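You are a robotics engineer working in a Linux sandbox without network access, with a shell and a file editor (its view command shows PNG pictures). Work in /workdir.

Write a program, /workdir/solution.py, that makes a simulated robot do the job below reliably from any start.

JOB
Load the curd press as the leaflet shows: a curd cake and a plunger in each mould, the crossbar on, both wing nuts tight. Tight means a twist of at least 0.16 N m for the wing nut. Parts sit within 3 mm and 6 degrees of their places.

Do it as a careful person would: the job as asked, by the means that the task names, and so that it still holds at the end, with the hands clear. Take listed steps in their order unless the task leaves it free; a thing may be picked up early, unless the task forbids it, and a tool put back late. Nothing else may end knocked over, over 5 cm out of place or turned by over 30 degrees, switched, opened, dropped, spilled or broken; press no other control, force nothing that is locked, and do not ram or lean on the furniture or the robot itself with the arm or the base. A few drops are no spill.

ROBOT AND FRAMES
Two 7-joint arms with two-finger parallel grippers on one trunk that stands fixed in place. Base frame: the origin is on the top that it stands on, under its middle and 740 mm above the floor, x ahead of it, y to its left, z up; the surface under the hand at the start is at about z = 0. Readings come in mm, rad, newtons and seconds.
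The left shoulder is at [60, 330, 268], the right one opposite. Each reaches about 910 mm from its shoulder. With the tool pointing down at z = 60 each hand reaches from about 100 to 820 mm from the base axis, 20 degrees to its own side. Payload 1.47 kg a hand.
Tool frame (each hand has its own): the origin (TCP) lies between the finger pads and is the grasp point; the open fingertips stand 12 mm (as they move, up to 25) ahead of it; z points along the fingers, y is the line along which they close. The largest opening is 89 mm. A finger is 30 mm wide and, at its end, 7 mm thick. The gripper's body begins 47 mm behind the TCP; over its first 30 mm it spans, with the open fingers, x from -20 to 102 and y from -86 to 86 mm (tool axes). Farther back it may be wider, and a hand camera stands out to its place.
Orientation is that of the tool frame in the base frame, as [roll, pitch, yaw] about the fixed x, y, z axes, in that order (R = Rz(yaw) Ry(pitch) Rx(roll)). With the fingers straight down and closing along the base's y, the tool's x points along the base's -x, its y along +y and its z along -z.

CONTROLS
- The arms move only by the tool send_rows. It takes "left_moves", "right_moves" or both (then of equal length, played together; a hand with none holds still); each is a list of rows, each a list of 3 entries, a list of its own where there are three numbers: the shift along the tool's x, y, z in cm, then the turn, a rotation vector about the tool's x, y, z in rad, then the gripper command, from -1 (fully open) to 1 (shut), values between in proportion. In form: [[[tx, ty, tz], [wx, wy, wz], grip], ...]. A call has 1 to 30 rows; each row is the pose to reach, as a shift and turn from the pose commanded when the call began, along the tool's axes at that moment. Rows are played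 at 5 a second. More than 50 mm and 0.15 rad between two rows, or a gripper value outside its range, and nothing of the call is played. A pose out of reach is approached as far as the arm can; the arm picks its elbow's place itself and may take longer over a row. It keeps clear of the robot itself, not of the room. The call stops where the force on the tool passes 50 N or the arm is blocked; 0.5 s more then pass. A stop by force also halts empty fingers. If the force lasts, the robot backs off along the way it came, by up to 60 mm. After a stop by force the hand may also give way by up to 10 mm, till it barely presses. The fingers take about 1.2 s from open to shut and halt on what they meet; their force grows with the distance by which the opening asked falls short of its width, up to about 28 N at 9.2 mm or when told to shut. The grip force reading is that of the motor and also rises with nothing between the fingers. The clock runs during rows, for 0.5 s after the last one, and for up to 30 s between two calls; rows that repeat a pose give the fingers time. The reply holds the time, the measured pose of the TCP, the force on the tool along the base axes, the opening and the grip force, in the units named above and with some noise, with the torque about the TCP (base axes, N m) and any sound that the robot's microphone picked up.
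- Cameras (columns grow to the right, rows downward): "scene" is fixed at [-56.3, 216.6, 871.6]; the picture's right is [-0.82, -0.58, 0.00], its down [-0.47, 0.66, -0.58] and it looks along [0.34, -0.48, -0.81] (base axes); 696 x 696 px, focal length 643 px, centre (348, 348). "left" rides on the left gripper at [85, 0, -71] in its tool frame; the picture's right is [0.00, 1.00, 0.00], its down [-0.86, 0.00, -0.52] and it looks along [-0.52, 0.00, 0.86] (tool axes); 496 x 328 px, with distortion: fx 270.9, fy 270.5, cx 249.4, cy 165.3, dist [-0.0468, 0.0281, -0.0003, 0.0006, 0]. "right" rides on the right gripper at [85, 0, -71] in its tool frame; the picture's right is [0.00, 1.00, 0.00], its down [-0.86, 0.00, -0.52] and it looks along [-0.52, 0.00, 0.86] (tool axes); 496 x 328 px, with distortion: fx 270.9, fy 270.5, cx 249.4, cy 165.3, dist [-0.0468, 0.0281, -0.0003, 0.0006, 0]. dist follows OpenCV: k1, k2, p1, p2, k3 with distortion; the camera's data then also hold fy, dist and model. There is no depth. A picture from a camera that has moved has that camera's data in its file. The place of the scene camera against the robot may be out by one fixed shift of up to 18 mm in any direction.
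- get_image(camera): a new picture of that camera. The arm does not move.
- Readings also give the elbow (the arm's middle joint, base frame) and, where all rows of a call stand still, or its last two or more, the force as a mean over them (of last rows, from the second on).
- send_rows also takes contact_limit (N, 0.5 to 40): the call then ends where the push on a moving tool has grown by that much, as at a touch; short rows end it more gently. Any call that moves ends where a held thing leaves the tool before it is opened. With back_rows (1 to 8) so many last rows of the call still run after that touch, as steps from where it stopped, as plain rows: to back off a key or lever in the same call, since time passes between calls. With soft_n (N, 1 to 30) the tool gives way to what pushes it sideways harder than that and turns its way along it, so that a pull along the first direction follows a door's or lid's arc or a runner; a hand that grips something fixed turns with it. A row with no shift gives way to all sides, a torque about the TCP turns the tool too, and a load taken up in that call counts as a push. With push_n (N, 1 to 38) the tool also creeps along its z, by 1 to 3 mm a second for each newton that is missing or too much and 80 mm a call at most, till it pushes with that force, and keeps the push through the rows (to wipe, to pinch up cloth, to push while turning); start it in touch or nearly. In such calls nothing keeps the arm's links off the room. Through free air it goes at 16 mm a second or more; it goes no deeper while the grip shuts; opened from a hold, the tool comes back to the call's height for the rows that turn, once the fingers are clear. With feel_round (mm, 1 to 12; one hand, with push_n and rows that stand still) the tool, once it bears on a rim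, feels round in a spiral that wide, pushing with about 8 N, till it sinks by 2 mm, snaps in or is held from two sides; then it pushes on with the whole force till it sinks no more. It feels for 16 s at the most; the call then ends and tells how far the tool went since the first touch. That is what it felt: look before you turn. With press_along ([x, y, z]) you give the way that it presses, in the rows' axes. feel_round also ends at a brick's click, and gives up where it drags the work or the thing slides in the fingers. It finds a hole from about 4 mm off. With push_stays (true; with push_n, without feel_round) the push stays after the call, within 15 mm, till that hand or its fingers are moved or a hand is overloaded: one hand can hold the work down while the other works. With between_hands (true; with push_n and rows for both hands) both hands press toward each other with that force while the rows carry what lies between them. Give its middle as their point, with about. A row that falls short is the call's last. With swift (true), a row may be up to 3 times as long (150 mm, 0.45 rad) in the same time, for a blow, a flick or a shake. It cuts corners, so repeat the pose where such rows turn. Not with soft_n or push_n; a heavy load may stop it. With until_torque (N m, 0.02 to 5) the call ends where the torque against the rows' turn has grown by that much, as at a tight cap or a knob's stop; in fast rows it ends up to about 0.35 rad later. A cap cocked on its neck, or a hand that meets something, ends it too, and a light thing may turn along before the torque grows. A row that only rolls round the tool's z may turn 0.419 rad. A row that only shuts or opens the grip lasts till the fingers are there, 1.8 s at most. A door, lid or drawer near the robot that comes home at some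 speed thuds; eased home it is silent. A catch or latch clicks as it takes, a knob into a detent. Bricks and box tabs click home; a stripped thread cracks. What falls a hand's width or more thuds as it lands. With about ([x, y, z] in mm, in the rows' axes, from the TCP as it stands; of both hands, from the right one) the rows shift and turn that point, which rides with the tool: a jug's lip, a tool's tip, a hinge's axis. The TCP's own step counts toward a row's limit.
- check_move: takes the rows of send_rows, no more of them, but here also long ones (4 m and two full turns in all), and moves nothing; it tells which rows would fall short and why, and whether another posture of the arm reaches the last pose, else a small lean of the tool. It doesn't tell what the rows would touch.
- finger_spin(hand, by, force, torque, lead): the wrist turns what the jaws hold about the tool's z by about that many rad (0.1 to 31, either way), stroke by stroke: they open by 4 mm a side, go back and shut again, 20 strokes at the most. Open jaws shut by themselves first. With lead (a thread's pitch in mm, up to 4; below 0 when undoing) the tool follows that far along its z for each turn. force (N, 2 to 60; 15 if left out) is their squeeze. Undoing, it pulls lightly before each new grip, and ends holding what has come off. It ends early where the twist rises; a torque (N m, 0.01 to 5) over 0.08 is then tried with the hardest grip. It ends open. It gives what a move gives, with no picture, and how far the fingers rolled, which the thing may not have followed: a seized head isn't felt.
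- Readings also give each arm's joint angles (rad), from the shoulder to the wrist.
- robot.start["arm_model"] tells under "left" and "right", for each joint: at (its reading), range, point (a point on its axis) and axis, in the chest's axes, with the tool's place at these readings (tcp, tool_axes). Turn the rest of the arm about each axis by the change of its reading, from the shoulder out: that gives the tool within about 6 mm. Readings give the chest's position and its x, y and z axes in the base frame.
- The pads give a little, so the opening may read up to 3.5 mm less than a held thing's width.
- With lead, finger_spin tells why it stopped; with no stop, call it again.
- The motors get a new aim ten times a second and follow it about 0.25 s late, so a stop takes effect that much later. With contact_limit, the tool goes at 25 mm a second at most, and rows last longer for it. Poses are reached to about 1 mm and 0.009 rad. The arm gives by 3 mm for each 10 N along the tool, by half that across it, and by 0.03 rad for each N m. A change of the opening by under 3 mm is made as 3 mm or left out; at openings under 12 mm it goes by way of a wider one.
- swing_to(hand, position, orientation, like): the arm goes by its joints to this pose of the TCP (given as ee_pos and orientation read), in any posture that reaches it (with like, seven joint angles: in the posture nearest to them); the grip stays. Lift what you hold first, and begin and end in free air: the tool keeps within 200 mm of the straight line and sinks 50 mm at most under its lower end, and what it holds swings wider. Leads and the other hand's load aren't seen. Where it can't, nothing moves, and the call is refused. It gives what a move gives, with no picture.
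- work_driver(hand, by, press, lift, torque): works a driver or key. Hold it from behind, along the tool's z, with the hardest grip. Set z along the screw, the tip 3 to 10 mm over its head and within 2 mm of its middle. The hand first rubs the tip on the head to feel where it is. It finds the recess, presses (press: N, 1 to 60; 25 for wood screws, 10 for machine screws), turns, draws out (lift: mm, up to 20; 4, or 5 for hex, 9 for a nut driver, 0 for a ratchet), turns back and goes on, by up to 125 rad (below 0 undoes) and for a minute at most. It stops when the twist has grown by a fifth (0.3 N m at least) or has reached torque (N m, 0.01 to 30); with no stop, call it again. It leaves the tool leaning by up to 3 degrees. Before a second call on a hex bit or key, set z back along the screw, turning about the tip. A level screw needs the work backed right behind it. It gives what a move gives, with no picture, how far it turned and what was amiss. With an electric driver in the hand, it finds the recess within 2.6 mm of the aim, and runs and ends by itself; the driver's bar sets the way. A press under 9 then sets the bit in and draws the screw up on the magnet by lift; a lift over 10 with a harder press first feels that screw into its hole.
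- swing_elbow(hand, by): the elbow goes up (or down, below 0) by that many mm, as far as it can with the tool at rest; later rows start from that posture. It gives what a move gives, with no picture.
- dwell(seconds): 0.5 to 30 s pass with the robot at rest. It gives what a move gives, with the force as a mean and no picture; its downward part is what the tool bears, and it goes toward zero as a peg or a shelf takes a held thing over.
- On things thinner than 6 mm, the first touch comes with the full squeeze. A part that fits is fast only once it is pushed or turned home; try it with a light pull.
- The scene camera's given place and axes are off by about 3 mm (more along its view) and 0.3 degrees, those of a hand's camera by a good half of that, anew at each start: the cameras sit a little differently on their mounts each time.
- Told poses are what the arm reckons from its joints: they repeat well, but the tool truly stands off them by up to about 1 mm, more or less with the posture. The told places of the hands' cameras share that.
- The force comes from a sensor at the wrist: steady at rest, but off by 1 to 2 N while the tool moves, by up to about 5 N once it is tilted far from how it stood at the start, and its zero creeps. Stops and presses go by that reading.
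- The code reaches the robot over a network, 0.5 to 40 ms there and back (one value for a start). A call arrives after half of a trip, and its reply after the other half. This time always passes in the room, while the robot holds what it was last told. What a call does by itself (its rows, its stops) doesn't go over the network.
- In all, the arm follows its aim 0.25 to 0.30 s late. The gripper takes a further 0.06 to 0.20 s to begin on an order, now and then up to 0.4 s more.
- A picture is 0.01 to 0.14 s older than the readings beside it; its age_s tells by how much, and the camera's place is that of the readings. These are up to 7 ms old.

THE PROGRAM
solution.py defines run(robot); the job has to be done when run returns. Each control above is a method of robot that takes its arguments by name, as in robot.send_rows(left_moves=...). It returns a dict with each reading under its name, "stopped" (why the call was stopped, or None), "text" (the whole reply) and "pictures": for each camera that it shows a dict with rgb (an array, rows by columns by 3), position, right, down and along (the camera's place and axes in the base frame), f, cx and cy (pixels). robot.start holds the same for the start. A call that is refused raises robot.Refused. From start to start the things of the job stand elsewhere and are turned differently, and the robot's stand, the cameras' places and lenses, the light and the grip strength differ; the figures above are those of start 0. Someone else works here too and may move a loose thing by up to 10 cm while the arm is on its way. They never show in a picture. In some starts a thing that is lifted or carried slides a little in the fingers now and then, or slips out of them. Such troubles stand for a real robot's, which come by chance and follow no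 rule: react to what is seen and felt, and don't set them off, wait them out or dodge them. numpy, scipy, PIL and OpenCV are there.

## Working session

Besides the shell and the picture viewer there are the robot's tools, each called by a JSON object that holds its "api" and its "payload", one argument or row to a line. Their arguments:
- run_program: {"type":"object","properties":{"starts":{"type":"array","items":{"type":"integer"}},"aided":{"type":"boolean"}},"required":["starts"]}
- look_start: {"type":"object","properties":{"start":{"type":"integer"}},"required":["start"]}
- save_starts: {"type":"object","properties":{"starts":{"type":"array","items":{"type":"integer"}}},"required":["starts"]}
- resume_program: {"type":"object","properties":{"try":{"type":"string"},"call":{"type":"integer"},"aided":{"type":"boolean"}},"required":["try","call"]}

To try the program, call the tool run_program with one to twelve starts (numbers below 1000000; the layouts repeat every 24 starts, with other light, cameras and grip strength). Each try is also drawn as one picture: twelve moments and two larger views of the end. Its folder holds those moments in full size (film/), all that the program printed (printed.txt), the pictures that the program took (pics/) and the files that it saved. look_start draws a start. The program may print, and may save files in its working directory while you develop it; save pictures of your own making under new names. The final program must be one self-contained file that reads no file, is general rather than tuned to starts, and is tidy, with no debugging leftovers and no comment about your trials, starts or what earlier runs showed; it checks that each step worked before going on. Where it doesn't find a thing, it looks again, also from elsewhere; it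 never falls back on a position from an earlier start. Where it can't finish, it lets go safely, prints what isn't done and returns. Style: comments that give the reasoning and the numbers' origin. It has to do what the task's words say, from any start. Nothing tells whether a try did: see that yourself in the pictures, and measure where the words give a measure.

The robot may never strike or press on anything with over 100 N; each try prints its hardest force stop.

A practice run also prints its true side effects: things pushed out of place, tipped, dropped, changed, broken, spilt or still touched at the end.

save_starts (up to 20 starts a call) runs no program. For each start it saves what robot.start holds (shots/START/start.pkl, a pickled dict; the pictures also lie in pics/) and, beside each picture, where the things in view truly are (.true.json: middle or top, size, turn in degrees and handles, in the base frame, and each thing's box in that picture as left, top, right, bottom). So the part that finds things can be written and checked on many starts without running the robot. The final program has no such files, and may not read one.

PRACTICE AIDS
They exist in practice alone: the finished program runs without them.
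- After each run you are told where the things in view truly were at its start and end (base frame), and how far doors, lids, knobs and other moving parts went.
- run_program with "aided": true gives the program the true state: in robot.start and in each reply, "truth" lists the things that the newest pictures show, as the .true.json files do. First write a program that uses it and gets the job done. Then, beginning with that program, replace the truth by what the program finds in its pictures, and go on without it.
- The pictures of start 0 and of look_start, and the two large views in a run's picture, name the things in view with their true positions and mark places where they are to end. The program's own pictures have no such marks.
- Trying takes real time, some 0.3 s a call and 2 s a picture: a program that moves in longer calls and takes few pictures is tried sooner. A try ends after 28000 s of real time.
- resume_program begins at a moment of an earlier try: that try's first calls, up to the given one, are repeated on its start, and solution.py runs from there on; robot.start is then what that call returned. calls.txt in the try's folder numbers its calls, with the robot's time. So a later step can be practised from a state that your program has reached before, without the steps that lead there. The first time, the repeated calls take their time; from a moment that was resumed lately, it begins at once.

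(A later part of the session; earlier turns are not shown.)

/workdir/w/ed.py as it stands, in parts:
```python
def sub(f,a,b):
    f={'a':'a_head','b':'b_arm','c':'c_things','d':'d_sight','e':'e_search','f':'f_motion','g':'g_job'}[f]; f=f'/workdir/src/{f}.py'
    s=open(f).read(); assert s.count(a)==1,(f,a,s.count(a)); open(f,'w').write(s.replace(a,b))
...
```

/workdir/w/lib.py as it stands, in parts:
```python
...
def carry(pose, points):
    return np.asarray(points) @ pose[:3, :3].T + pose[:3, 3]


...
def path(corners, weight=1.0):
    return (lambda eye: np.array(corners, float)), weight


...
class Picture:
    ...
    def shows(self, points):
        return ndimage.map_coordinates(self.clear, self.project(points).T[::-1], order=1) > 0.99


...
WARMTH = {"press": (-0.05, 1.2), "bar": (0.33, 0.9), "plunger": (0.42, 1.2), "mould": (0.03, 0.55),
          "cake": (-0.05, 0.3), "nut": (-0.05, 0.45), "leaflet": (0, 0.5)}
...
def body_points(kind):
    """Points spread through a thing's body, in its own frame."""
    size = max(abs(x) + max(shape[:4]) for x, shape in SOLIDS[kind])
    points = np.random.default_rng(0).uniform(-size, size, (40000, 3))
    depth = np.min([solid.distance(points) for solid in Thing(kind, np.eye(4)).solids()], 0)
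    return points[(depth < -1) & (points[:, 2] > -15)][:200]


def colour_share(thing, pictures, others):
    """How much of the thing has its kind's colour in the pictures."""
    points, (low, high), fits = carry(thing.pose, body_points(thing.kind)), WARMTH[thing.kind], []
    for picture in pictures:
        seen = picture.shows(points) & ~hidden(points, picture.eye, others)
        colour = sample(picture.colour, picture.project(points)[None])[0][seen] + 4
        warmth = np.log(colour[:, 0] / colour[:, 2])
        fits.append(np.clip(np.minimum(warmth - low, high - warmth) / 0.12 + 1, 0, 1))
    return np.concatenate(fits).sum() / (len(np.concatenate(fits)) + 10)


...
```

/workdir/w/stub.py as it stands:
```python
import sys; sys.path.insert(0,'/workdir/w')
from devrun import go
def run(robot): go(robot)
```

```bash
cd /workdir && sed -n 370,730p src/g_job.py
```

```text
        beside = [Thing(self.held.kind, picture.tool @ self.in_hand)] if self.held else []
        others = solids_of(self.things(self.press) + beside)
        guesses = [(press.pose, (1.5, 1.5, 0.3, 0, 0, 0.004), 0), (press.pose, (5, 5, 0.3, 0, 0, 0.05), 0.1)]
        if measure_likeliest(press, [picture], guesses, others) < 0.3:
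            raise Missing("the press is not where it was")
        if apart(press.pose, self.press.pose) > 2:      # more than the measuring error: it has been nudged
            self.move_press(press.pose)
        # The camera's bearing is off by a little, which counts for more at the press's foot than up at the place.
        measure(press, [picture], (1, 1, 0.3, 0.004, 0.004, 0), others, frame(picture.eye))
        goal = standing(carry(press.pose, place), yaw_of(press.pose))
        if kind in ("cake", "plunger"):      # they go into the mould, which has some play in its ring
            mould = self.placed[self.done % 2]
            seen = Thing("mould", goal @ frame((0, 0, TRAY_TOP - place[2])))
            if measure(seen, [picture], (1.5, 1.5, 0.3, 0, 0, 0), solids_of(self.things(mould) + beside)) > SURE:
                goal[:2, 3] = seen.pose[:2, 3]
        return goal

    def align(self, kind, place):
        goal = self.see_place(self.see_held(), kind, place)
        yaw = yaw_of(inverse(goal) @ self.hand.pose @ self.in_hand)
        tool, approach = release_pose(kind, rolled(goal, np.pi * round(yaw / np.pi) if kind == "bar" else yaw), self.in_hand)
        if hand_gap([tool], HANDLING[kind].opened, self.obstacles()) < 1:
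            raise Trouble(f"the {kind} has slid so far that the fingers would be in the way")
        return tool, approach

    def lower(self, tool, approach, beyond):
        """Go down to tool, and by beyond farther, till the part touches. Return how far over tool that was."""
        hand = self.hand
        hand.go(raised(tool, approach - 5), 3)
        hand.line(raised(tool, -beyond), 1.2 if self.held.kind == "nut" else 2, contact_limit=3)
        return hand.aim[2, 3] - tool[2, 3]

    def goes_on(self, kind, tool, approach):
        """Lower the part onto its place, and tell whether it got there."""
        hand, before = self.hand, self.in_hand
        if kind == "nut":
            # On the post's tip it stands only 2 to 5 mm lower than on top of it, too little for the camera to tell:
            # a first touch with the hub's rim gives the top's height.
            beside = tool @ frame((0, 5, 0))
            top = self.lower(beside, approach, 3)
            hand.go(raised(beside, top + 4), 3)
            return self.lower(tool, top + 9, 5 - top) < top - 1.8
        if kind == "cake":
            # The mould's rim can turn a cake in the fingers with too little force to be felt, and inside the mould
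            # too little of it shows: it is drawn out once more for a look.
            arrived = self.lower(tool, approach, 0) < 2.5
            hand.go(raised(tool, approach), 4)
            self.see_held()
            if apart(before, self.in_hand) > 7:
                raise Trouble("the cake has shifted in the fingers")
            return arrived and self.lower(tool, approach, 0) < 2.5
        return self.lower(tool, approach, 3) < 2.5

    def put(self, kind, place):
        hand = self.hand
        self.see_held()
        hand.reach(self.place_columns(kind, self.in_hand, place))
        hand.go(raised(*self.align(kind, place)))
        for aside in ASIDES:
            tool, approach = self.align(kind, place)
            tool = frame(turn_about(2, yaw_of(tool)) @ (*aside, 0)) @ tool
            if self.goes_on(kind, tool, approach):
                break
            hand.go(raised(tool, approach), 4)
        else:
            raise Trouble(f"the {kind} will not go on")
        thing = self.seated(kind, place, yaw_of(tool @ self.in_hand))
        self.let_go()
        hand.rise(tool[2, 3] + 45)
        self.check(thing, place)
        self.placed.append(thing)
        self.stood = None
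        hand.rise(CRUISE_FLOOR + 45)

    def seated(self, kind, place, yaw):
        return Thing(kind, standing(carry(self.press.pose, place) + HANDLING[kind].leaves * UP, yaw))

    def let_go(self):
        hand = self.hand
        hand.grip(HANDLING[self.held.kind].opened)
        self.held, hand.load = None, hand.load[:0]

    def is_seated(self, thing, goal):
        """Whether it stands within the 3 mm and 6 degrees asked. A cake is brought to the middle afterwards."""
        off = thing.pose[:3, 3] - goal[:3, 3] - HANDLING[thing.kind].leaves * UP
        return np.hypot(*off[:2]) < (7 if thing.kind == "cake" else 3) and off[2] < 3.5 and tilt_of(thing.pose) < np.radians(6)

    def check(self, thing, place):
        picture, seen = self.hand.look(), Thing(thing.kind, thing.pose)
        share = measure(seen, [picture], spread_of(thing.kind, 1.5, 0.03), solids_of(self.things(thing)))
        if share < 0.3 or not self.is_seated(seen, self.see_place(picture, "", place)):
            raise Trouble(f"the {thing.kind} does not sit in its place")

    def centre_cake(self, place):
        """A falling cake bounces to the mould's wall and can drag the mould to its ring, over 3 mm in all.

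        Led once round in its ring and back to the middle, the mould sweeps the cake to the middle as well.
        """
        hand, mould, hold = self.hand, self.placed[self.done % 2], hold_of("mould")
        hand.grip(HANDLING["mould"].opened)
        try:
            self.take(mould, hold, hand.reach(self.pick_columns(mould, hold)))
            goal = self.see_place(self.see_held(), "mould", place)
            middle = frame((*(goal - hand.pose @ self.in_hand)[:2, 3], 0)) @ hand.pose
            hand.play([frame(turn_about(2, angle) @ (RING_PLAY, 0, 0)) @ middle for angle in np.arange(12) * np.pi / 5] + [middle] * 3)
            self.let_go()
        finally:
            mould.pose = self.seated("mould", place, 0).pose
        hand.rise(middle[2, 3] + 60)
        self.check(mould, place)
        hand.rise(CRUISE_FLOOR + 45)

    # ---- tightening

    def hub_grip(self, nut, lean):
        """A tool pose with the fingertips round the hub of a nut that is down, as low as they can roll over the bar."""
        hinge = unit(np.cross(UP, nut.pose[:3, 3] - self.hand.arm.shoulder))
        low = frame((*nut.pose[:2, 3], HUB_TOP), turn(lean * hinge)) @ pointing_down((fingertip(HUB_WIDTH) - 7) * UP, 0)
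        bar = next(thing for thing in self.placed if thing.kind == "bar").solids()
        return raised(low, max(0, 2.5 - hand_gap([rolled(low, yaw) for yaw in YAWS], HUB_OPENED, bar)))

    def reach_nut(self, nut):
        """Take a hand above a nut, in a posture that leaves the wrist half a turn and a bit clockwise.

        A lean makes the fingers wobble on the hub, so it is only for where the arm's own column leaves no other way.
        """
        for hand in (self.hand, self.hand.other):
            self.use(hand)
            found, grips = [], [self.hub_grip(nut, lean) for lean in (0, 0.05, 0.1, 0.15)]
            for low in [rolled(grip, yaw) for grip in grips for yaw in FINE_YAWS]:
                q, cost = hand.ways([raised(low, 55), low], HUB_OPENED)
                if len(q) and least_gap(HAND_SKIN, [rolled(low, angle) for angle in YAWS[:7]], self.obstacles(nut)) > 10:
                    rolls = hand.arm.follow(q, [low])[0][0] + np.linspace(-0.1, np.pi + 0.1, 18)[:, None, None] * hand.arm.roll
                    slack = hand.slack(rolls.reshape(-1, 7), False, HUB_OPENED).reshape(18, -1).min(0)
                    cost += 0.5 * effort(q, hand.joints) + np.maximum(0, 20 - slack) / 4 + 100 * tilt_of(low) + 2 * self.whim()
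                    found += [(c, posture, low) for c, posture in zip(cost[slack > -2], q[slack > -2])]
            if found:
                _, posture, low = min(found, key=lambda way: way[0])
                self.calibrate()
                hand.grip(HUB_OPENED)
                hand.swing(posture)
                return low
        raise Trouble("no hand has room to turn the wing nut")

    def see_nut(self, nut, place):
        """A picture, and from it the turn and height of a nut on its post; returns the post's place."""
        picture = self.hand.look()
        goal = self.see_place(picture, "nut", place)
        guesses = [(rolled(raised(goal, 4), yaw), (1, 1, 3, 0, 0, 0.3), 0) for yaw in YAWS[:6]]
        if measure_likeliest(nut, [picture], guesses, solids_of(self.things(nut))) < 0.3:
            raise Trouble("the wing nut is not to be seen on its post")
        return goal

    def take_hub(self, low, angle):
        """From above the wings, take a nut by the hub; returns the force and torque read just before the grip.

        The hand goes back over the wings instead of round them: half open, its knuckles need 20 mm less room.
        """
        hand, grip = self.hand, rolled(low, angle)
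        hand.grip(HUB_OPENED)
        hand.go(raised(rolled(low, rolled_by(low, hand.aim)), 30), 10)
        hand.roll(angle - rolled_by(low, hand.aim), 0.33)
        hand.go(raised(grip, 30))
        if hand.line(grip, 4, contact_limit=5) > 3:
            raise Trouble("the fingers met something beside the wing nut")
        torque, force = self.twist(grip), hand.reading("contact_force")
        hand.grip(0)
        return force, torque

    def twist(self, pose):
        """Turn to pose, and return the mean torque with which the nut then holds against the hand."""
        self.hand.play([pose] * 5)
        return self.hand.reading("moment")[2]

    def tighten(self, nut, place):
        """Run a nut down by half turns and then tighten it by feel.

        The fingers take it by the hub, so that their edges drive the wings: a grip on the wings' tips cams out.
        """
        planned, low = nut.pose, self.reach_nut(nut)
        hand, careful, firm = self.hand, 0, 0
        low[:2, 3] += (self.see_nut(nut, place) - planned)[:2, 3]
        angle = (yaw_of(low) - yaw_of(nut.pose)) % np.pi
        free, zero = self.take_hub(low, angle)
        for _ in range(80):      # 12 half turns bring it down from the thread's start
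            push = hand.reading("contact_force") - free
            if abs(hand.width - HUB_WIDTH) > 7 or abs(push[2]) > 20:
                raise Trouble("the fingers have come off the wing nut's hub")
            if angle > np.pi - 0.03:
                low[:2, 3] += 0.1 * push[:2]      # the arm gives by 0.15 mm for each N: the post's push tells where it is
                angle -= np.pi
                free, zero = self.take_hub(low, angle)
                continue
            # A roll overshoots its stop. So once the nut bears it is turned by small steps, each worth 0.04 N m.
            if careful:
                angle, careful = angle + 0.06, careful - 1
            else:
                careful = 6 * ("torque" in hand.roll(np.pi - angle, 0.2, until_torque=0.1))
                angle = rolled_by(low, hand.aim)
                if not careful and angle < np.pi - 0.1:
                    raise Trouble("the wrist does not get round")
            torque = self.twist(rolled(low, angle)) - zero
            careful = 6 if torque > 0.08 else careful
            # A torque that is enough but grows no more would mean that the press turns along.
            firm += torque > TWIST - 0.04
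            if firm > 6 or torque > TWIST and self.twist(rolled(low, angle)) - zero > TWIST - 0.03:
                break
        else:
            raise Trouble("the wing nut does not get tight")
        hand.grip(HUB_OPENED)
        hand.rise(low[2, 3] + 55)
        self.see_nut(nut, place)
        if nut.pose[2, 3] > place[2] + 3.5:
            raise Trouble("the wing nut is stuck above the bar")

    # ---- mishaps

    def put_back(self):
        """Set the held part down where one has stood, as upright as the hand has room for; failing that, right here."""
        hand, thing, columns = self.hand, self.held, []
        kind, obstacles, fingers = thing.kind, self.obstacles(), np.vstack(finger_parts(hand.width))
        needed = np.arctan2(self.in_hand[0, 2], -self.in_hand[2, 2])      # the lean that would stand it upright
        leans = np.unique([np.clip(needed, -most, most) for most in (0.3, 0.55, 0.8, 1.05)])
        spots = [self.stood] if kind == "bar" else self.free_spots
        for spot, lean, yaw in itertools.product(spots, leans, YAWS[::6] if kind == "bar" else YAWS):
            tool = pointing_down((0, 0, 0), yaw_of(spot) + yaw) @ frame(rot=turn_about(1, lean))
            part = Thing(kind, tool @ self.in_hand)
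            tool[:3, 3] = spot[:3, 3] - (*part.point(0.5)[:2], min(part.lowest(), carry(tool, fingers)[:, 2].min()))
            if least_gap(body_points(kind), [tool @ self.in_hand], obstacles) > 8:
                columns += [(poses, cost + 25 * abs(needed - lean)) for poses, cost in self.column(kind, raised(tool, 30), tool, spot[2, 3])]
        with contextlib.suppress(Trouble):
            hand.rise(hand.aim[2, 3] + HOVER_FOOT - Thing(kind, hand.aim @ self.in_hand).lowest())
            hand.go(hand.reach(columns)[-2])
        hand.line(raised(hand.aim, -3 - Thing(kind, hand.aim @ self.in_hand).lowest()), 2, contact_limit=3)
        thing.pose, self.stood = hand.pose @ self.in_hand, None
        if thing.tilt < 0.7:      # under its balance, so it tips onto its foot
            thing.pose = standing((*thing.point(0)[:2], thing.lowest()), yaw_of(thing.pose))
        self.loose.append(thing)

    def clear_hand(self):
        """Put back what the hand still carries, open it and take it up."""
        hand = self.hand
        if self.held and self.stood is not None and self.holds():
            self.put_back()
        self.held, hand.load = None, hand.load[:0]
        hand.grip(max(hand.opening, hand.width + 14 * (hand.reading("finger_force") > HOLDING_FORCE)))
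        hand.rise(CRUISE_FLOOR + 60)

    def see_closely(self, thing):
        """Look at a loose part from all sides and try each way in which it may rest; forget it if it isn't there."""
        self.calibrate()
        kind, middle = thing.kind, thing.point(0.5)
        guesses = [(standing(middle, yaw) @ tipped(kind, tilt), spread_of(kind, 4, 0.15), 0)
                   for tilt in (0, *FALLEN_TILTS[kind]) for yaw in YAWS]
        if measure_likeliest(thing, self.look_round(middle), guesses, solids_of(self.things(thing))) < SURE:
            self.refuted.append(middle)
            self.loose.remove(thing)
        return thing in self.loose

    def fallen_columns(self, thing):
        """Ways down to a fallen part, leaning toward its top, with the fingers level to both sides of it.

        Set down, it will need the rest of its tilt as a lean the other way: 1.05 rad are possible with the camera
        above the hand, and half of that with the camera below it.
        """
        kind, columns = thing.kind, []
        fingers = np.vstack(finger_parts(HANDLING[kind].width))
        pose = thing.pose if kind == "nut" else rolled(thing.pose, np.arctan2(-thing.pose[2, 0], thing.pose[2, 1]))
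        ends = [pose, other_end_up(kind, pose)] if kind in ("mould", "cake") else [pose]
        for pose, lean, side in itertools.product(ends, (0, 0.3, 0.55, 0.8), (1, -1)):
            contact = standing(carry(pose, contact_of(kind)[:3, 3]), yaw_of(pose)) @ frame(rot=turn_about(0, lean))
            grasp = contact @ pointing_down((0, 0, 0), side * np.pi / 2) @ inverse(tcp_to_contact(kind))
            if carry(grasp, fingers)[:, 2].min() < thing.lowest():      # then the pads' lower corners feel for the floor
                grasp = grasp @ frame((10 * side * (lean > 0), 0, 0))
                grasp = raised(grasp, max(0, thing.lowest() - 2 - carry(grasp, fingers)[:, 2].min()))
            left = max(0, Thing(kind, pose).tilt - lean - (0.55 if side > 0 else 1.05))
            columns += [(poses, cost + 12 * left) for poses, cost in self.column(kind, raised(grasp, 55), grasp, thing.lowest(), thing)]
        return columns

    def stand_up(self, thing):
        """See that a part stands. One that is upside down takes two goes."""
        for _ in range(3):
            if not (self.see_closely(thing) and thing.fallen):
                return
            columns = self.fallen_columns(thing)
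            hand = next((hand for hand in (self.hand, self.hand.other) if len(self.use(hand).choices(columns)[0])), None)
            if not hand:
                return
            self.calibrate()
            hand.grip(HANDLING[thing.kind].opened)
            *_, near, grasp = hand.reach(columns)
            if thing.kind != "nut" and carry(inverse(thing.pose), grasp[:3, 3])[2] < HEIGHT[thing.kind] / 2:
                thing.pose = other_end_up(thing.kind, thing.pose)
            hand.go(near)
            self.close_on(thing, grasp)
            self.lift()
            self.clear_hand()
            if self.stood is not None:
                raise Missing(f"the {thing.kind} slipped out")

    def search_lost(self, kind, place):
        """Look where the part was lost, and in its place: it may have come to sit there after all, or stand askew.

        The press's own edges can pass for a part, so what is seen there has to beat what the survey finds elsewhere.
        """
        thing, lost_at = self.seated(kind, place, yaw_of(self.press.pose)), self.hand.pose[:3, 3]
        pictures, others = self.look_round(thing.point(0)), solids_of(self.placed + [self.press])
        guesses = [(raised(rolled(thing.pose, yaw), lift), spread_of(kind, *spread), doubt) for yaw in YAWS[:6 if kind == "nut" else 1]
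                   for lift, spread, doubt in [(0, (1.5, 0.03), 0)] + [(HANDLING[kind].enters * k, (4, 0.15), 0.15) for k in (0.5, 1)]]
        mark = measure_likeliest(thing, pictures, guesses, others) * colour_share(thing, pictures, others)
        seated = self.is_seated(thing, self.press.pose @ frame(place))
        if np.linalg.norm((lost_at - thing.point(0))[:2]) > 80:
            pictures += self.look_round(lost_at)
        self.survey(pictures, [(mark - (0.07 if seated else 0.2), thing)])
        if seated and thing in self.loose:
            self.loose.remove(thing)
            self.placed.append(self.seated(kind, place, yaw_of(thing.pose)))

    # ---- the whole

    def step(self, kind, place):
        """One step of the leaflet, tried again after a mishap."""
        missing = not self.press
        for self.failures in range(10):
            try:
                if self.failures:
                    self.clear_hand()
                if self.stood is not None:
                    self.search_lost(kind, place)
                elif missing:
                    self.survey()
                self.stood, missing = None, False
                if len(self.placed) == self.done:
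                    self.fetch(kind, place)
                    self.put(kind, place)
                if kind == "cake":
                    self.centre_cake(place)
                if kind == "nut":
                    self.tighten(self.placed[-1], place)
                return True
            except Trouble as trouble:
                print(f"{kind}: {trouble}")
                missing = missing or isinstance(trouble, Missing)
        return False

    def work(self):
        for hand in (self.hand, self.hand.other):
            hand.rise(UNSEEN_TOP + 70)
        while self.done < len(STEPS) and self.step(*STEPS[self.done]):
            self.done += 1
        with contextlib.suppress(Trouble):
            self.clear_hand()
            self.hand.park()
        left = ", ".join(kind for kind, _ in STEPS[self.done:])
        print(f"Not done: {left}." if left else "The press is loaded and both wing nuts are tight.")


def run(robot):
    Job(robot).work()
```

```bash
cd /workdir/w && cat ed.py && cat build.py && cat > /tmp/e1.py <<'EOF'
from ed import *
sub('e','''    points, (low, high), fits = carry(thing.pose, body_points(thing.kind)), WARMTH[thing.kind], []
''','''    points, (low, high), fits = carry(thing.pose, body_points(thing.kind)), WARMTH[thing.kind], [np.zeros(10)]
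''')
sub('e','''    return np.concatenate(fits).sum() / (len(np.concatenate(fits)) + 10)''','''    return np.concatenate(fits).mean()''')
sub('e','''    """How much of the thing has its kind's colour in the pictures."""''','''    """How much of the thing has its kind's colour in the pictures; ten misses at the outset mark down what hardly shows."""''')
EOF
python3 /tmp/e1.py 2>&1 || PYTHONPATH=. python3 /tmp/e1.py; cd /workdir && python3 w/build.py && cp w/stub_drop.py solution.py && cat solution.py
```

```text
def sub(f,a,b):
    f={'a':'a_head','b':'b_arm','c':'c_things','d':'d_sight','e':'e_search','f':'f_motion','g':'g_job'}[f]; f=f'/workdir/src/{f}.py'
    s=open(f).read(); assert s.count(a)==1,(f,a,s.count(a)); open(f,'w').write(s.replace(a,b))
def cut(f,a,b,new):
    f={'a':'a_head','b':'b_arm','c':'c_things','d':'d_sight','e':'e_search','f':'f_motion','g':'g_job'}[f]; f=f'/workdir/src/{f}.py'
    s=open(f).read(); assert s.count(a)==1,(a,s.count(a)); i=s.index(a); j=s.index(b,i+1); open(f,'w').write(s[:i]+new+s[j:])
import glob,sys
src=''.join(open(f).read() for f in sorted(glob.glob('/workdir/src/*.py')))
open('/workdir/w/lib.py','w').write(src)
if len(sys.argv)>1 and sys.argv[1]=='final': open('/workdir/solution.py','w').write(src)
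Traceback (most recent call last):
  File "/tmp/e1.py", line 1, in <module>
    from ed import *
ModuleNotFoundError: No module named 'ed'
import sys; sys.path.insert(0,'/workdir/w')
from devrun import go
def run(robot): go(robot,drops=2)
```

```bash
cd /workdir && cp w/stub.py solution.py && python3 -c "
import sys; sys.path.insert(0,'w'); import lib; print('ok')"
```

```text
ok
```

{"api": "run_program", "payload": {
  "starts": [3,6,8,9,10,11,1,7,12,21,22,23],
  "aided": true
}}

```text
start 3: the program ran to its end; ended at 1062 s after 675 calls; force stops 0; side effects: none; picture: runs/042_start3/film.png
truly, at the start (base frame, mm): curd press base middle [204.0, 158.0, 75.0], turned -25.0 degrees; slotted curd mould middle [213.0, -41.0, 41.0], turned -7.0 degrees; curd cake middle [277.0, 314.0, 31.0], turned -97.0 degrees; wooden plunger middle [225.0, -140.0, 36.0], turned -4.0 degrees; slotted curd mould middle [306.0, -51.0, 41.0], turned -7.0 degrees; curd cake middle [278.0, 427.0, 31.0], turned -55.0 degrees; wooden plunger middle [295.0, -149.0, 36.0], turned -7.0 degrees; press crossbar middle [157.0, 411.0, 27.0], turned -87.0 degrees; wing nut middle [213.0, 492.0, 21.0], turned -87.0 degrees; wing nut middle [219.0, 382.0, 21.0], turned -87.0 degrees; noodle machine crank middle [324.0, 944.0, 187.0], turned to 0.0 degrees (shut 0.0, open 360.0); noodle tray middle [310.0, 1000.0, 113.0], turned 0.0 degrees
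truly, at the end (base frame, mm): curd press base middle [204.0, 159.0, 75.0], turned -25.0 degrees; slotted curd mould middle [243.0, 140.0, 57.0], turned -2.0 degrees; curd cake middle [244.0, 140.0, 47.0], turned -114.0 degrees; wooden plunger middle [243.0, 140.0, 94.0], turned -13.0 degrees; slotted curd mould middle [164.0, 177.0, 57.0], turned -44.0 degrees; curd cake middle [164.0, 179.0, 47.0], turned -112.0 degrees; wooden plunger middle [164.0, 176.0, 94.0], turned -32.0 degrees; press crossbar middle [205.0, 158.0, 129.0], turned 155.0 degrees; wing nut middle [113.0, 201.0, 148.0], turned 175.0 degrees; wing nut middle [295.0, 117.0, 148.0], turned -153.0 degrees; noodle machine crank middle [324.0, 944.0, 187.0], turned to 0.0 degrees (shut 0.0, open 360.0)
truly, parts that move: noodle machine crank turns from 0 (shut) to 360 (open) degrees: 0 at the start, 0 to 0 on the way, 0 at the end
The press is loaded and both wing nuts are tight.
clock 1062.0 real 1488

start 6: the program ran to its end; ended at 1062 s after 668 calls; force stops 0; side effects: none; picture: runs/042_start6/film.png
truly, at the start (base frame, mm): curd press base middle [193.0, -261.0, 75.0], turned -87.0 degrees; slotted curd mould middle [218.0, -450.0, 41.0], turned 0.0 degrees; curd cake middle [312.0, -337.0, 21.0], turned 129.0 degrees; wooden plunger middle [218.0, -548.0, 36.0], turned 0.0 degrees; slotted curd mould middle [302.0, -437.0, 41.0], turned -170.0 degrees; curd cake middle [277.0, 26.0, 31.0], turned -174.0 degrees; wooden plunger middle [312.0, -548.0, 36.0], turned 0.0 degrees; press crossbar middle [145.0, 7.0, 27.0], turned -84.0 degrees; wing nut middle [201.0, 25.0, 21.0], turned -68.0 degrees; wing nut middle [259.0, 86.0, 21.0], turned 115.0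 degrees; curd press leaflet middle [525.0, -255.0, 133.0], turned -98.0 degrees; red painted board middle [265.0, -500.0, 5.0], turned 0.0 degrees; cream dairy board middle [220.0, 15.0, 9.0], turned -174.0 degrees
truly, at the end (base frame, mm): curd press base middle [194.0, -261.0, 75.0], turned -87.0 degrees; slotted curd mould middle [197.0, -304.0, 57.0], turned 76.0 degrees; curd cake middle [196.0, -303.0, 47.0], turned 152.0 degrees; wooden plunger middle [197.0, -303.0, 94.0], turned 63.0 degrees; slotted curd mould middle [192.0, -219.0, 57.0], turned -76.0 degrees; curd cake middle [193.0, -218.0, 47.0], turned 156.0 degrees; wooden plunger middle [193.0, -219.0, 94.0], turned 93.0 degrees; press crossbar middle [194.0, -261.0, 129.0], turned -87.0 degrees; wing nut middle [198.0, -361.0, 148.0], turned 110.0 degrees; wing nut middle [189.0, -161.0, 148.0], turned 81.0 degrees; noodle machine crank middle [324.0, 544.0, 187.0], turned to 0.0 degrees (shut 0.0, open 360.0); noodle tray middle [310.0, 600.0, 113.0], turned 0.0 degrees; red painted board middle [265.0, -500.0, 5.0], turned 0.0 degrees
truly, parts that move: noodle machine crank turns from 0 (shut) to 360 (open) degrees: 0 at the start, 0 to 0 on the way, 0 at the end
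The press is loaded and both wing nuts are tight.
clock 1061.9 real 1498

start 8: the program ran to its end; ended at 1048 s after 666 calls; force stops 0; side effects: none; picture: runs/042_start8/film.png
truly, at the start (base frame, mm): curd press base middle [212.0, -247.0, 75.0], turned -92.0 degrees; slotted curd mould middle [205.0, -448.0, 41.0], turned 164.0 degrees; curd cake middle [332.0, -76.0, 27.0], turned 84.0 degrees; wooden plunger middle [224.0, -557.0, 36.0], turned 4.0 degrees; slotted curd mould middle [311.0, -453.0, 41.0], turned 4.0 degrees; curd cake middle [279.0, 44.0, 31.0], turned 178.0 degrees; wooden plunger middle [318.0, -550.0, 36.0], turned 4.0 degrees; press crossbar middle [145.0, 46.0, 27.0], turned -92.0 degrees; wing nut middle [201.0, 71.0, 21.0], turned 146.0 degrees; wing nut middle [203.0, 11.0, 21.0], turned -92.0 degrees; curd press leaflet middle [485.0, -266.0, 133.0], turned -91.0 degrees; cream dairy board middle [221.0, 42.0, 9.0], turned 178.0 degrees; red painted board middle [268.0, -506.0, 5.0], turned 4.0 degrees
truly, at the end (base frame, mm): curd press base middle [212.0, -247.0, 75.0], turned -93.0 degrees; slotted curd mould middle [211.0, -290.0, 57.0], turned -124.0 degrees; wooden plunger middle [212.0, -290.0, 94.0], turned 91.0 degrees; slotted curd mould middle [215.0, -204.0, 57.0], turned 61.0 degrees; wooden plunger middle [215.0, -204.0, 94.0], turned 92.0 degrees; press crossbar middle [213.0, -246.0, 129.0], turned -93.0 degrees; wing nut middle [208.0, -347.0, 148.0], turned 124.0 degrees; wing nut middle [217.0, -147.0, 148.0], turned -103.0 degrees; noodle machine crank middle [324.0, 544.0, 187.0], turned to 0.0 degrees (shut 0.0, open 360.0); noodle tray middle [310.0, 600.0, 113.0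], turned 0.0 degrees; red painted board middle [268.0, -506.0, 5.0], turned 4.0 degrees
truly, parts that move: noodle machine crank turns from 0 (shut) to 360 (open) degrees: 0 at the start, 0 to 0 on the way, 0 at the end
The press is loaded and both wing nuts are tight.
clock 1047.8 real 1469

start 9: the program ran to its end; ended at 1049 s after 667 calls; force stops 0; side effects: none; picture: runs/042_start9/film.png
truly, at the start (base frame, mm): curd press base middle [197.0, -243.0, 75.0], turned -90.0 degrees; slotted curd mould middle [174.0, -425.0, 38.0], turned -163.0 degrees; curd cake middle [346.0, -366.0, 21.0], turned 177.0 degrees; wooden plunger middle [218.0, -548.0, 36.0], turned 0.0 degrees; slotted curd mould middle [312.0, -450.0, 41.0], turned 0.0 degrees; curd cake middle [290.0, 53.0, 31.0], turned 167.0 degrees; wooden plunger middle [312.0, -548.0, 36.0], turned 0.0 degrees; press crossbar middle [154.0, 20.0, 27.0], turned -90.0 degrees; wing nut middle [219.0, 90.0, 21.0], turned -51.0 degrees; wing nut middle [247.0, -6.0, 21.0], turned -162.0 degrees; red painted board middle [265.0, -500.0, 5.0], turned 0.0 degrees; curd press leaflet middle [523.0, -249.0, 133.0], turned -96.0 degrees; cream dairy board middle [230.0, 20.0, 9.0], turned 180.0 degrees
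truly, at the end (base frame, mm): curd press base middle [197.0, -243.0, 75.0], turned -90.0 degrees; slotted curd mould middle [198.0, -200.0, 57.0], turned -175.0 degrees; curd cake middle [199.0, -286.0, 47.0], turned -140.0 degrees; wooden plunger middle [199.0, -285.0, 94.0], turned 105.0 degrees; slotted curd mould middle [198.0, -285.0, 57.0], turned 77.0 degrees; curd cake middle [199.0, -198.0, 47.0], turned 162.0 degrees; wooden plunger middle [198.0, -200.0, 94.0], turned 91.0 degrees; press crossbar middle [198.0, -243.0, 129.0], turned -90.0 degrees; wing nut middle [197.0, -143.0, 148.0], turned -99.0 degrees; wing nut middle [198.0, -343.0, 148.0], turned 126.0 degrees; noodle machine crank middle [324.0, 544.0, 187.0], turned to 0.0 degrees (shut 0.0, open 360.0); noodle tray middle [310.0, 600.0, 113.0], turned 0.0 degrees; red painted board middle [265.0, -500.0, 5.0], turned 0.0 degrees
truly, parts that move: noodle machine crank turns from 0 (shut) to 360 (open) degrees: 0 at the start, 0 to 0 on the way, 0 at the end
The press is loaded and both wing nuts are tight.
clock 1048.8 real 1503

start 10: the program ran to its end; ended at 1067 s after 676 calls; force stops 0; side effects: none; picture: runs/042_start10/film.png
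truly, at the start (base frame, mm): curd press base middle [205.0, -247.0, 75.0], turned -85.0 degrees; slotted curd mould middle [218.0, -450.0, 41.0], turned 0.0 degrees; curd cake middle [338.0, -143.0, 21.0], turned 111.0 degrees; wooden plunger middle [235.0, -559.0, 36.0], turned -158.0 degrees; slotted curd mould middle [341.0, -452.0, 41.0], turned -36.0 degrees; curd cake middle [288.0, 24.0, 31.0], turned -180.0 degrees; wooden plunger middle [312.0, -548.0, 36.0], turned 0.0 degrees; press crossbar middle [154.0, 20.0, 27.0], turned -90.0 degrees; wing nut middle [232.0, 66.0, 21.0], turned -115.0 degrees; wing nut middle [214.0, -12.0, 21.0], turned -90.0 degrees; curd press leaflet middle [531.0, -260.0, 133.0], turned -89.0 degrees; cream dairy board middle [230.0, 20.0, 9.0], turned -180.0 degrees
truly, at the end (base frame, mm): curd press base middle [207.0, -247.0, 75.0], turned -85.0 degrees; slotted curd mould middle [211.0, -289.0, 57.0], turned 80.0 degrees; curd cake middle [212.0, -288.0, 47.0], turned 119.0 degrees; wooden plunger middle [212.0, -290.0, 94.0], turned -95.0 degrees; slotted curd mould middle [205.0, -204.0, 57.0], turned -18.0 degrees; curd cake middle [205.0, -204.0, 47.0], turned 155.0 degrees; wooden plunger middle [205.0, -204.0, 94.0], turned 79.0 degrees; press crossbar middle [207.0, -246.0, 129.0], turned -86.0 degrees; wing nut middle [199.0, -147.0, 148.0], turned -155.0 degrees; wing nut middle [215.0, -346.0, 148.0], turned 116.0 degrees; noodle machine crank middle [324.0, 544.0, 187.0], turned to 0.0 degrees (shut 0.0, open 360.0); noodle tray middle [310.0, 600.0, 113.0], turned 0.0 degrees; red painted board middle [265.0, -500.0, 5.0], turned 0.0 degrees
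truly, parts that move: noodle machine crank turns from 0 (shut) to 360 (open) degrees: 0 at the start, 0 to 0 on the way, 0 at the end
The press is loaded and both wing nuts are tight.
clock 1067.1 real 1505

start 11: the program ran to its end; ended at 1092 s after 719 calls; force stops 0; side effects: none; picture: runs/042_start11/film.png
truly, at the start (base frame, mm): curd press base middle [205.0, -248.0, 75.0], turned -93.0 degrees; slotted curd mould middle [218.0, -450.0, 41.0], turned 0.0 degrees; curd cake middle [327.0, -95.0, 26.0], turned 144.0 degrees; wooden plunger middle [218.0, -548.0, 36.0], turned 0.0 degrees; slotted curd mould middle [329.0, -441.0, 41.0], turned -60.0 degrees; curd cake middle [252.0, 61.0, 31.0], turned -43.0 degrees; wooden plunger middle [312.0, -548.0, 36.0], turned 0.0 degrees; press crossbar middle [124.0, 16.0, 27.0], turned -89.0 degrees; wing nut middle [183.0, 95.0, 21.0], turned -89.0 degrees; wing nut middle [184.0, -15.0, 21.0], turned -89.0 degrees; curd press leaflet middle [520.0, -297.0, 133.0], turned -91.0 degrees; cream dairy board middle [200.0, 17.0, 9.0], turned -179.0 degrees; red painted board middle [265.0, -500.0, 5.0], turned 0.0 degrees
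truly, at the end (base frame, mm): curd press base middle [205.0, -248.0, 75.0], turned -93.0 degrees; slotted curd mould middle [203.0, -291.0, 57.0], turned 74.0 degrees; wooden plunger middle [204.0, -291.0, 94.0], turned 109.0 degrees; slotted curd mould middle [208.0, -205.0, 57.0], turned -18.0 degrees; wooden plunger middle [209.0, -204.0, 94.0], turned 87.0 degrees; press crossbar middle [204.0, -249.0, 129.0], turned -93.0 degrees; wing nut middle [200.0, -348.0, 148.0], turned 123.0 degrees; wing nut middle [210.0, -148.0, 148.0], turned -100.0 degrees; noodle machine crank middle [324.0, 544.0, 187.0], turned to 0.0 degrees (shut 0.0, open 360.0); noodle tray middle [310.0, 600.0, 113.0], turned 0.0 degrees; red painted board middle [265.0, -500.0, 5.0], turned 0.0 degrees
truly, parts that move: noodle machine crank turns from 0 (shut) to 360 (open) degrees: 0 at the start, 0 to 0 on the way, 0 at the end
The press is loaded and both wing nuts are tight.
clock 1092.4 real 1554

start 1: the program ran to its end; ended at 1069 s after 696 calls; force stops 0; side effects: none; picture: runs/042_start1/film.png
truly, at the start (base frame, mm): curd press base middle [225.0, -255.0, 75.0], turned -90.0 degrees; slotted curd mould middle [218.0, -450.0, 41.0], turned 0.0 degrees; curd cake middle [332.0, -84.0, 31.0], turned 167.0 degrees; wooden plunger middle [218.0, -548.0, 36.0], turned 0.0 degrees; slotted curd mould middle [321.0, -429.0, 41.0], turned -97.0 degrees; curd cake middle [295.0, 68.0, 31.0], turned 48.0 degrees; wooden plunger middle [312.0, -548.0, 36.0], turned 0.0 degrees; press crossbar middle [157.0, 17.0, 27.0], turned -89.0 degrees; wing nut middle [221.0, 74.0, 21.0], turned -122.0 degrees; wing nut middle [218.0, -13.0, 21.0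], turned -89.0 degrees; curd press leaflet middle [516.0, -255.0, 133.0], turned -92.0 degrees; cream dairy board middle [233.0, 19.0, 9.0], turned -179.0 degrees; red painted board middle [265.0, -500.0, 5.0], turned 0.0 degrees
truly, at the end (base frame, mm): curd press base middle [224.0, -255.0, 75.0], turned -90.0 degrees; slotted curd mould middle [224.0, -298.0, 57.0], turned 65.0 degrees; wooden plunger middle [224.0, -298.0, 94.0], turned 30.0 degrees; slotted curd mould middle [225.0, -212.0, 57.0], turned -50.0 degrees; wooden plunger middle [225.0, -214.0, 94.0], turned 65.0 degrees; press crossbar middle [224.0, -255.0, 129.0], turned -90.0 degrees; wing nut middle [225.0, -155.0, 148.0], turned -159.0 degrees; wing nut middle [224.0, -355.0, 148.0], turned -134.0 degrees; noodle machine crank middle [324.0, 544.0, 187.0], turned to 0.0 degrees (shut 0.0, open 360.0); noodle tray middle [310.0, 600.0, 113.0], turned 0.0 degrees; red painted board middle [265.0, -500.0, 5.0], turned 0.0 degrees
truly, parts that move: noodle machine crank turns from 0 (shut) to 360 (open) degrees: 0 at the start, 0 to 0 on the way, 0 at the end
The press is loaded and both wing nuts are tight.
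clock 1069.0 real 1512

start 7: the program ran to its end; ended at 1148 s after 742 calls; force stops 0; side effects: none; picture: runs/042_start7/film.png
truly, at the start (base frame, mm): curd press base middle [187.0, 164.0, 75.0], turned 23.0 degrees; slotted curd mould middle [218.0, -50.0, 41.0], turned 0.0 degrees; curd cake middle [352.0, 336.0, 27.0], turned 56.0 degrees; wooden plunger middle [213.0, -158.0, 36.0], turned -54.0 degrees; slotted curd mould middle [312.0, -50.0, 41.0], turned 0.0 degrees; curd cake middle [274.0, 464.0, 31.0], turned 155.0 degrees; wooden plunger middle [312.0, -148.0, 36.0], turned 0.0 degrees; press crossbar middle [158.0, 421.0, 27.0], turned -89.0 degrees; wing nut middle [217.0, 500.0, 21.0], turned -89.0 degrees; wing nut middle [218.0, 390.0, 21.0], turned -89.0 degrees; noodle machine crank middle [324.0, 944.0, 187.0], turned to 0.0 degrees (shut 0.0, open 360.0); noodle tray middle [310.0, 1000.0, 113.0], turned 0.0 degrees; cream dairy board middle [234.0, 422.0, 9.0], turned -179.0 degrees; red painted board middle [265.0, -100.0, 5.0], turned 0.0 degrees
truly, at the end (base frame, mm): curd press base middle [188.0, 164.0, 75.0], turned 23.0 degrees; slotted curd mould middle [228.0, 181.0, 57.0], turned 7.0 degrees; curd cake middle [227.0, 180.0, 47.0], turned -3.0 degrees; wooden plunger middle [229.0, 180.0, 94.0], turned -61.0 degrees; slotted curd mould middle [149.0, 147.0, 57.0], turned -10.0 degrees; curd cake middle [150.0, 146.0, 47.0], turned 85.0 degrees; wooden plunger middle [150.0, 147.0, 94.0], turned -37.0 degrees; press crossbar middle [189.0, 164.0, 129.0], turned -157.0 degrees; wing nut middle [96.0, 125.0, 148.0], turned -179.0 degrees; wing nut middle [280.0, 204.0, 148.0], turned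 -137.0 degrees; noodle machine crank middle [324.0, 944.0, 187.0], turned to 0.0 degrees (shut 0.0, open 360.0)
truly, parts that move: noodle machine crank turns from 0 (shut) to 360 (open) degrees: 0 at the start, 0 to 0 on the way, 0 at the end
mould: the mould slipped out
The press is loaded and both wing nuts are tight.
clock 1148.2 real 1591

start 12: the program ran to its end; ended at 1053 s after 675 calls; force stops 0; side effects: none; picture: runs/042_start12/film.png
truly, at the start (base frame, mm): curd press base middle [200.0, -252.0, 75.0], turned -82.0 degrees; slotted curd mould middle [213.0, -457.0, 41.0], turned 2.0 degrees; curd cake middle [338.0, -142.0, 21.0], turned -158.0 degrees; wooden plunger middle [216.0, -555.0, 36.0], turned 2.0 degrees; slotted curd mould middle [307.0, -454.0, 41.0], turned 2.0 degrees; curd cake middle [288.0, 24.0, 31.0], turned -180.0 degrees; wooden plunger middle [291.0, -541.0, 36.0], turned 20.0 degrees; press crossbar middle [154.0, 20.0, 27.0], turned -90.0 degrees; wing nut middle [214.0, 98.0, 21.0], turned -90.0 degrees; wing nut middle [226.0, 39.0, 21.0], turned -150.0 degrees; curd press leaflet middle [513.0, -255.0, 133.0], turned -83.0 degrees; cream dairy board middle [230.0, 20.0, 9.0], turned -180.0 degrees; red painted board middle [262.0, -505.0, 5.0], turned 2.0 degrees
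truly, at the end (base frame, mm): curd press base middle [200.0, -251.0, 75.0], turned -82.0 degrees; slotted curd mould middle [195.0, -209.0, 57.0], turned 26.0 degrees; wooden plunger middle [195.0, -210.0, 94.0], turned 70.0 degrees; slotted curd mould middle [207.0, -294.0, 57.0], turned 87.0 degrees; curd cake middle [194.0, -208.0, 47.0], turned 158.0 degrees; wooden plunger middle [207.0, -294.0, 94.0], turned 118.0 degrees; press crossbar middle [201.0, -251.0, 129.0], turned -82.0 degrees; wing nut middle [186.0, -152.0, 148.0], turned -79.0 degrees; wing nut middle [214.0, -350.0, 148.0], turned -121.0 degrees; noodle machine crank middle [324.0, 544.0, 187.0], turned to 0.0 degrees (shut 0.0, open 360.0); noodle tray middle [310.0, 600.0, 113.0], turned 0.0 degrees; red painted board middle [262.0, -505.0, 5.0], turned 2.0 degrees
truly, parts that move: noodle machine crank turns from 0 (shut) to 360 (open) degrees: 0 at the start, 0 to 0 on the way, 0 at the end
The press is loaded and both wing nuts are tight.
clock 1052.7 real 1544

start 21: the program ran to its end; ended at 1082 s after 689 calls; force stops 0; side effects: none; picture: runs/042_start21/film.png
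truly, at the start (base frame, mm): curd press base middle [242.0, -261.0, 75.0], turned -86.0 degrees; slotted curd mould middle [219.0, -447.0, 41.0], turned 149.0 degrees; curd cake middle [290.0, -89.0, 31.0], turned -97.0 degrees; slotted curd mould middle [342.0, -468.0, 41.0], turned 57.0 degrees; curd cake middle [272.0, 48.0, 31.0], turned 110.0 degrees; wooden plunger middle [322.0, -552.0, 36.0], turned -2.0 degrees; press crossbar middle [154.0, 20.0, 27.0], turned -90.0 degrees; wing nut middle [214.0, 98.0, 21.0], turned -90.0 degrees; wing nut middle [214.0, -12.0, 21.0], turned -90.0 degrees; curd press leaflet middle [536.0, -276.0, 133.0], turned -94.0 degrees; red painted board middle [277.0, -503.0, 5.0], turned -2.0 degrees; cream dairy board middle [230.0, 20.0, 9.0], turned 180.0 degrees
truly, at the end (base frame, mm): curd press base middle [242.0, -261.0, 75.0], turned -86.0 degrees; slotted curd mould middle [245.0, -304.0, 57.0], turned -179.0 degrees; curd cake middle [244.0, -303.0, 47.0], turned -150.0 degrees; wooden plunger middle [245.0, -305.0, 94.0], turned 47.0 degrees; slotted curd mould middle [240.0, -219.0, 57.0], turned 107.0 degrees; curd cake middle [238.0, -219.0, 47.0], turned 86.0 degrees; wooden plunger middle [240.0, -218.0, 94.0], turned 62.0 degrees; press crossbar middle [243.0, -261.0, 129.0], turned -86.0 degrees; wing nut middle [235.0, -161.0, 148.0], turned -141.0 degrees; wing nut middle [249.0, -361.0, 148.0], turned -172.0 degrees; noodle machine crank middle [324.0, 544.0, 187.0], turned to 0.0 degrees (shut 0.0, open 360.0); noodle tray middle [310.0, 600.0, 113.0], turned 0.0 degrees; red painted board middle [277.0, -503.0, 5.0], turned -2.0 degrees
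truly, parts that move: noodle machine crank turns from 0 (shut) to 360 (open) degrees: 0 at the start, 0 to 0 on the way, 0 at the end
The press is loaded and both wing nuts are tight.
clock 1081.8 real 1533

start 22: the program ran to its end; ended at 1298 s after 822 calls; force stops 0; side effects: none; picture: runs/042_start22/film.png
truly, at the start (base frame, mm): curd press base middle [204.0, -255.0, 75.0], turned -91.0 degrees; slotted curd mould middle [214.0, -447.0, 41.0], turned 0.0 degrees; curd cake middle [351.0, -324.0, 21.0], turned -124.0 degrees; wooden plunger middle [219.0, -523.0, 36.0], turned 84.0 degrees; slotted curd mould middle [339.0, -444.0, 41.0], turned -57.0 degrees; curd cake middle [282.0, 13.0, 31.0], turned -172.0 degrees; wooden plunger middle [307.0, -545.0, 36.0], turned 0.0 degrees; press crossbar middle [154.0, 20.0, 27.0], turned -90.0 degrees; wing nut middle [215.0, 73.0, 21.0], turned 27.0 degrees; wing nut middle [214.0, -12.0, 21.0], turned -90.0 degrees; curd press leaflet middle [526.0, -268.0, 133.0], turned -87.0 degrees; cream dairy board middle [230.0, 20.0, 9.0], turned -180.0 degrees
truly, at the end (base frame, mm): curd press base middle [203.0, -255.0, 75.0], turned -91.0 degrees; slotted curd mould middle [203.0, -298.0, 57.0], turned 75.0 degrees; wooden plunger middle [204.0, -298.0, 94.0], turned -153.0 degrees; slotted curd mould middle [205.0, -212.0, 57.0], turned 3.0 degrees; wooden plunger middle [205.0, -212.0, 94.0], turned 74.0 degrees; press crossbar middle [203.0, -256.0, 129.0], turned 89.0 degrees; wing nut middle [202.0, -355.0, 148.0], turned -61.0 degrees; wing nut middle [205.0, -155.0, 148.0], turned -115.0 degrees; noodle machine crank middle [324.0, 544.0, 187.0], turned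 to 0.0 degrees (shut 0.0, open 360.0); noodle tray middle [310.0, 600.0, 113.0], turned 0.0 degrees; red painted board middle [261.0, -497.0, 5.0], turned 0.0 degrees
truly, parts that move: noodle machine crank turns from 0 (shut) to 360 (open) degrees: 0 at the start, 0 to 0 on the way, 0 at the end
plunger: the plunger slipped out
plunger: the fingers met something beside the plunger
The press is loaded and both wing nuts are tight.
clock 1298.0 real 1718

start 23: the program ran to its end; ended at 1071 s after 686 calls; force stops 0; side effects: none; picture: runs/042_start23/film.png
truly, at the start (base frame, mm): curd press base middle [214.0, -265.0, 75.0], turned -85.0 degrees; slotted curd mould middle [230.0, -457.0, 41.0], turned -6.0 degrees; curd cake middle [344.0, -86.0, 28.0], turned 158.0 degrees; wooden plunger middle [242.0, -544.0, 36.0], turned 99.0 degrees; slotted curd mould middle [312.0, -450.0, 41.0], turned 0.0 degrees; curd cake middle [288.0, 24.0, 31.0], turned 180.0 degrees; wooden plunger middle [312.0, -548.0, 36.0], turned 0.0 degrees; press crossbar middle [154.0, 20.0, 27.0], turned -90.0 degrees; wing nut middle [206.0, -8.0, 21.0], turned 48.0 degrees; wing nut middle [263.0, 85.0, 21.0], turned 46.0 degrees; curd press leaflet middle [525.0, -258.0, 133.0], turned -86.0 degrees; cream dairy board middle [230.0, 20.0, 9.0], turned 180.0 degrees
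truly, at the end (base frame, mm): curd press base middle [213.0, -265.0, 75.0], turned -85.0 degrees; slotted curd mould middle [217.0, -307.0, 57.0], turned -16.0 degrees; curd cake middle [209.0, -221.0, 47.0], turned 153.0 degrees; wooden plunger middle [217.0, -308.0, 94.0], turned 165.0 degrees; slotted curd mould middle [210.0, -223.0, 57.0], turned 65.0 degrees; curd cake middle [216.0, -308.0, 47.0], turned -115.0 degrees; wooden plunger middle [211.0, -222.0, 94.0], turned 73.0 degrees; press crossbar middle [214.0, -264.0, 129.0], turned -85.0 degrees; wing nut middle [204.0, -165.0, 148.0], turned -4.0 degrees; wing nut middle [221.0, -364.0, 148.0], turned 53.0 degrees; noodle machine crank middle [324.0, 544.0, 187.0], turned to 0.0 degrees (shut 0.0, open 360.0); noodle tray middle [310.0, 600.0, 113.0], turned 0.0 degrees; red painted board middle [265.0, -500.0, 5.0], turned 0.0 degrees
truly, parts that move: noodle machine crank turns from 0 (shut) to 360 (open) degrees: 0 at the start, 0 to 0 on the way, 0 at the end
The press is loaded and both wing nuts are tight.
clock 1070.8 real 1527
```

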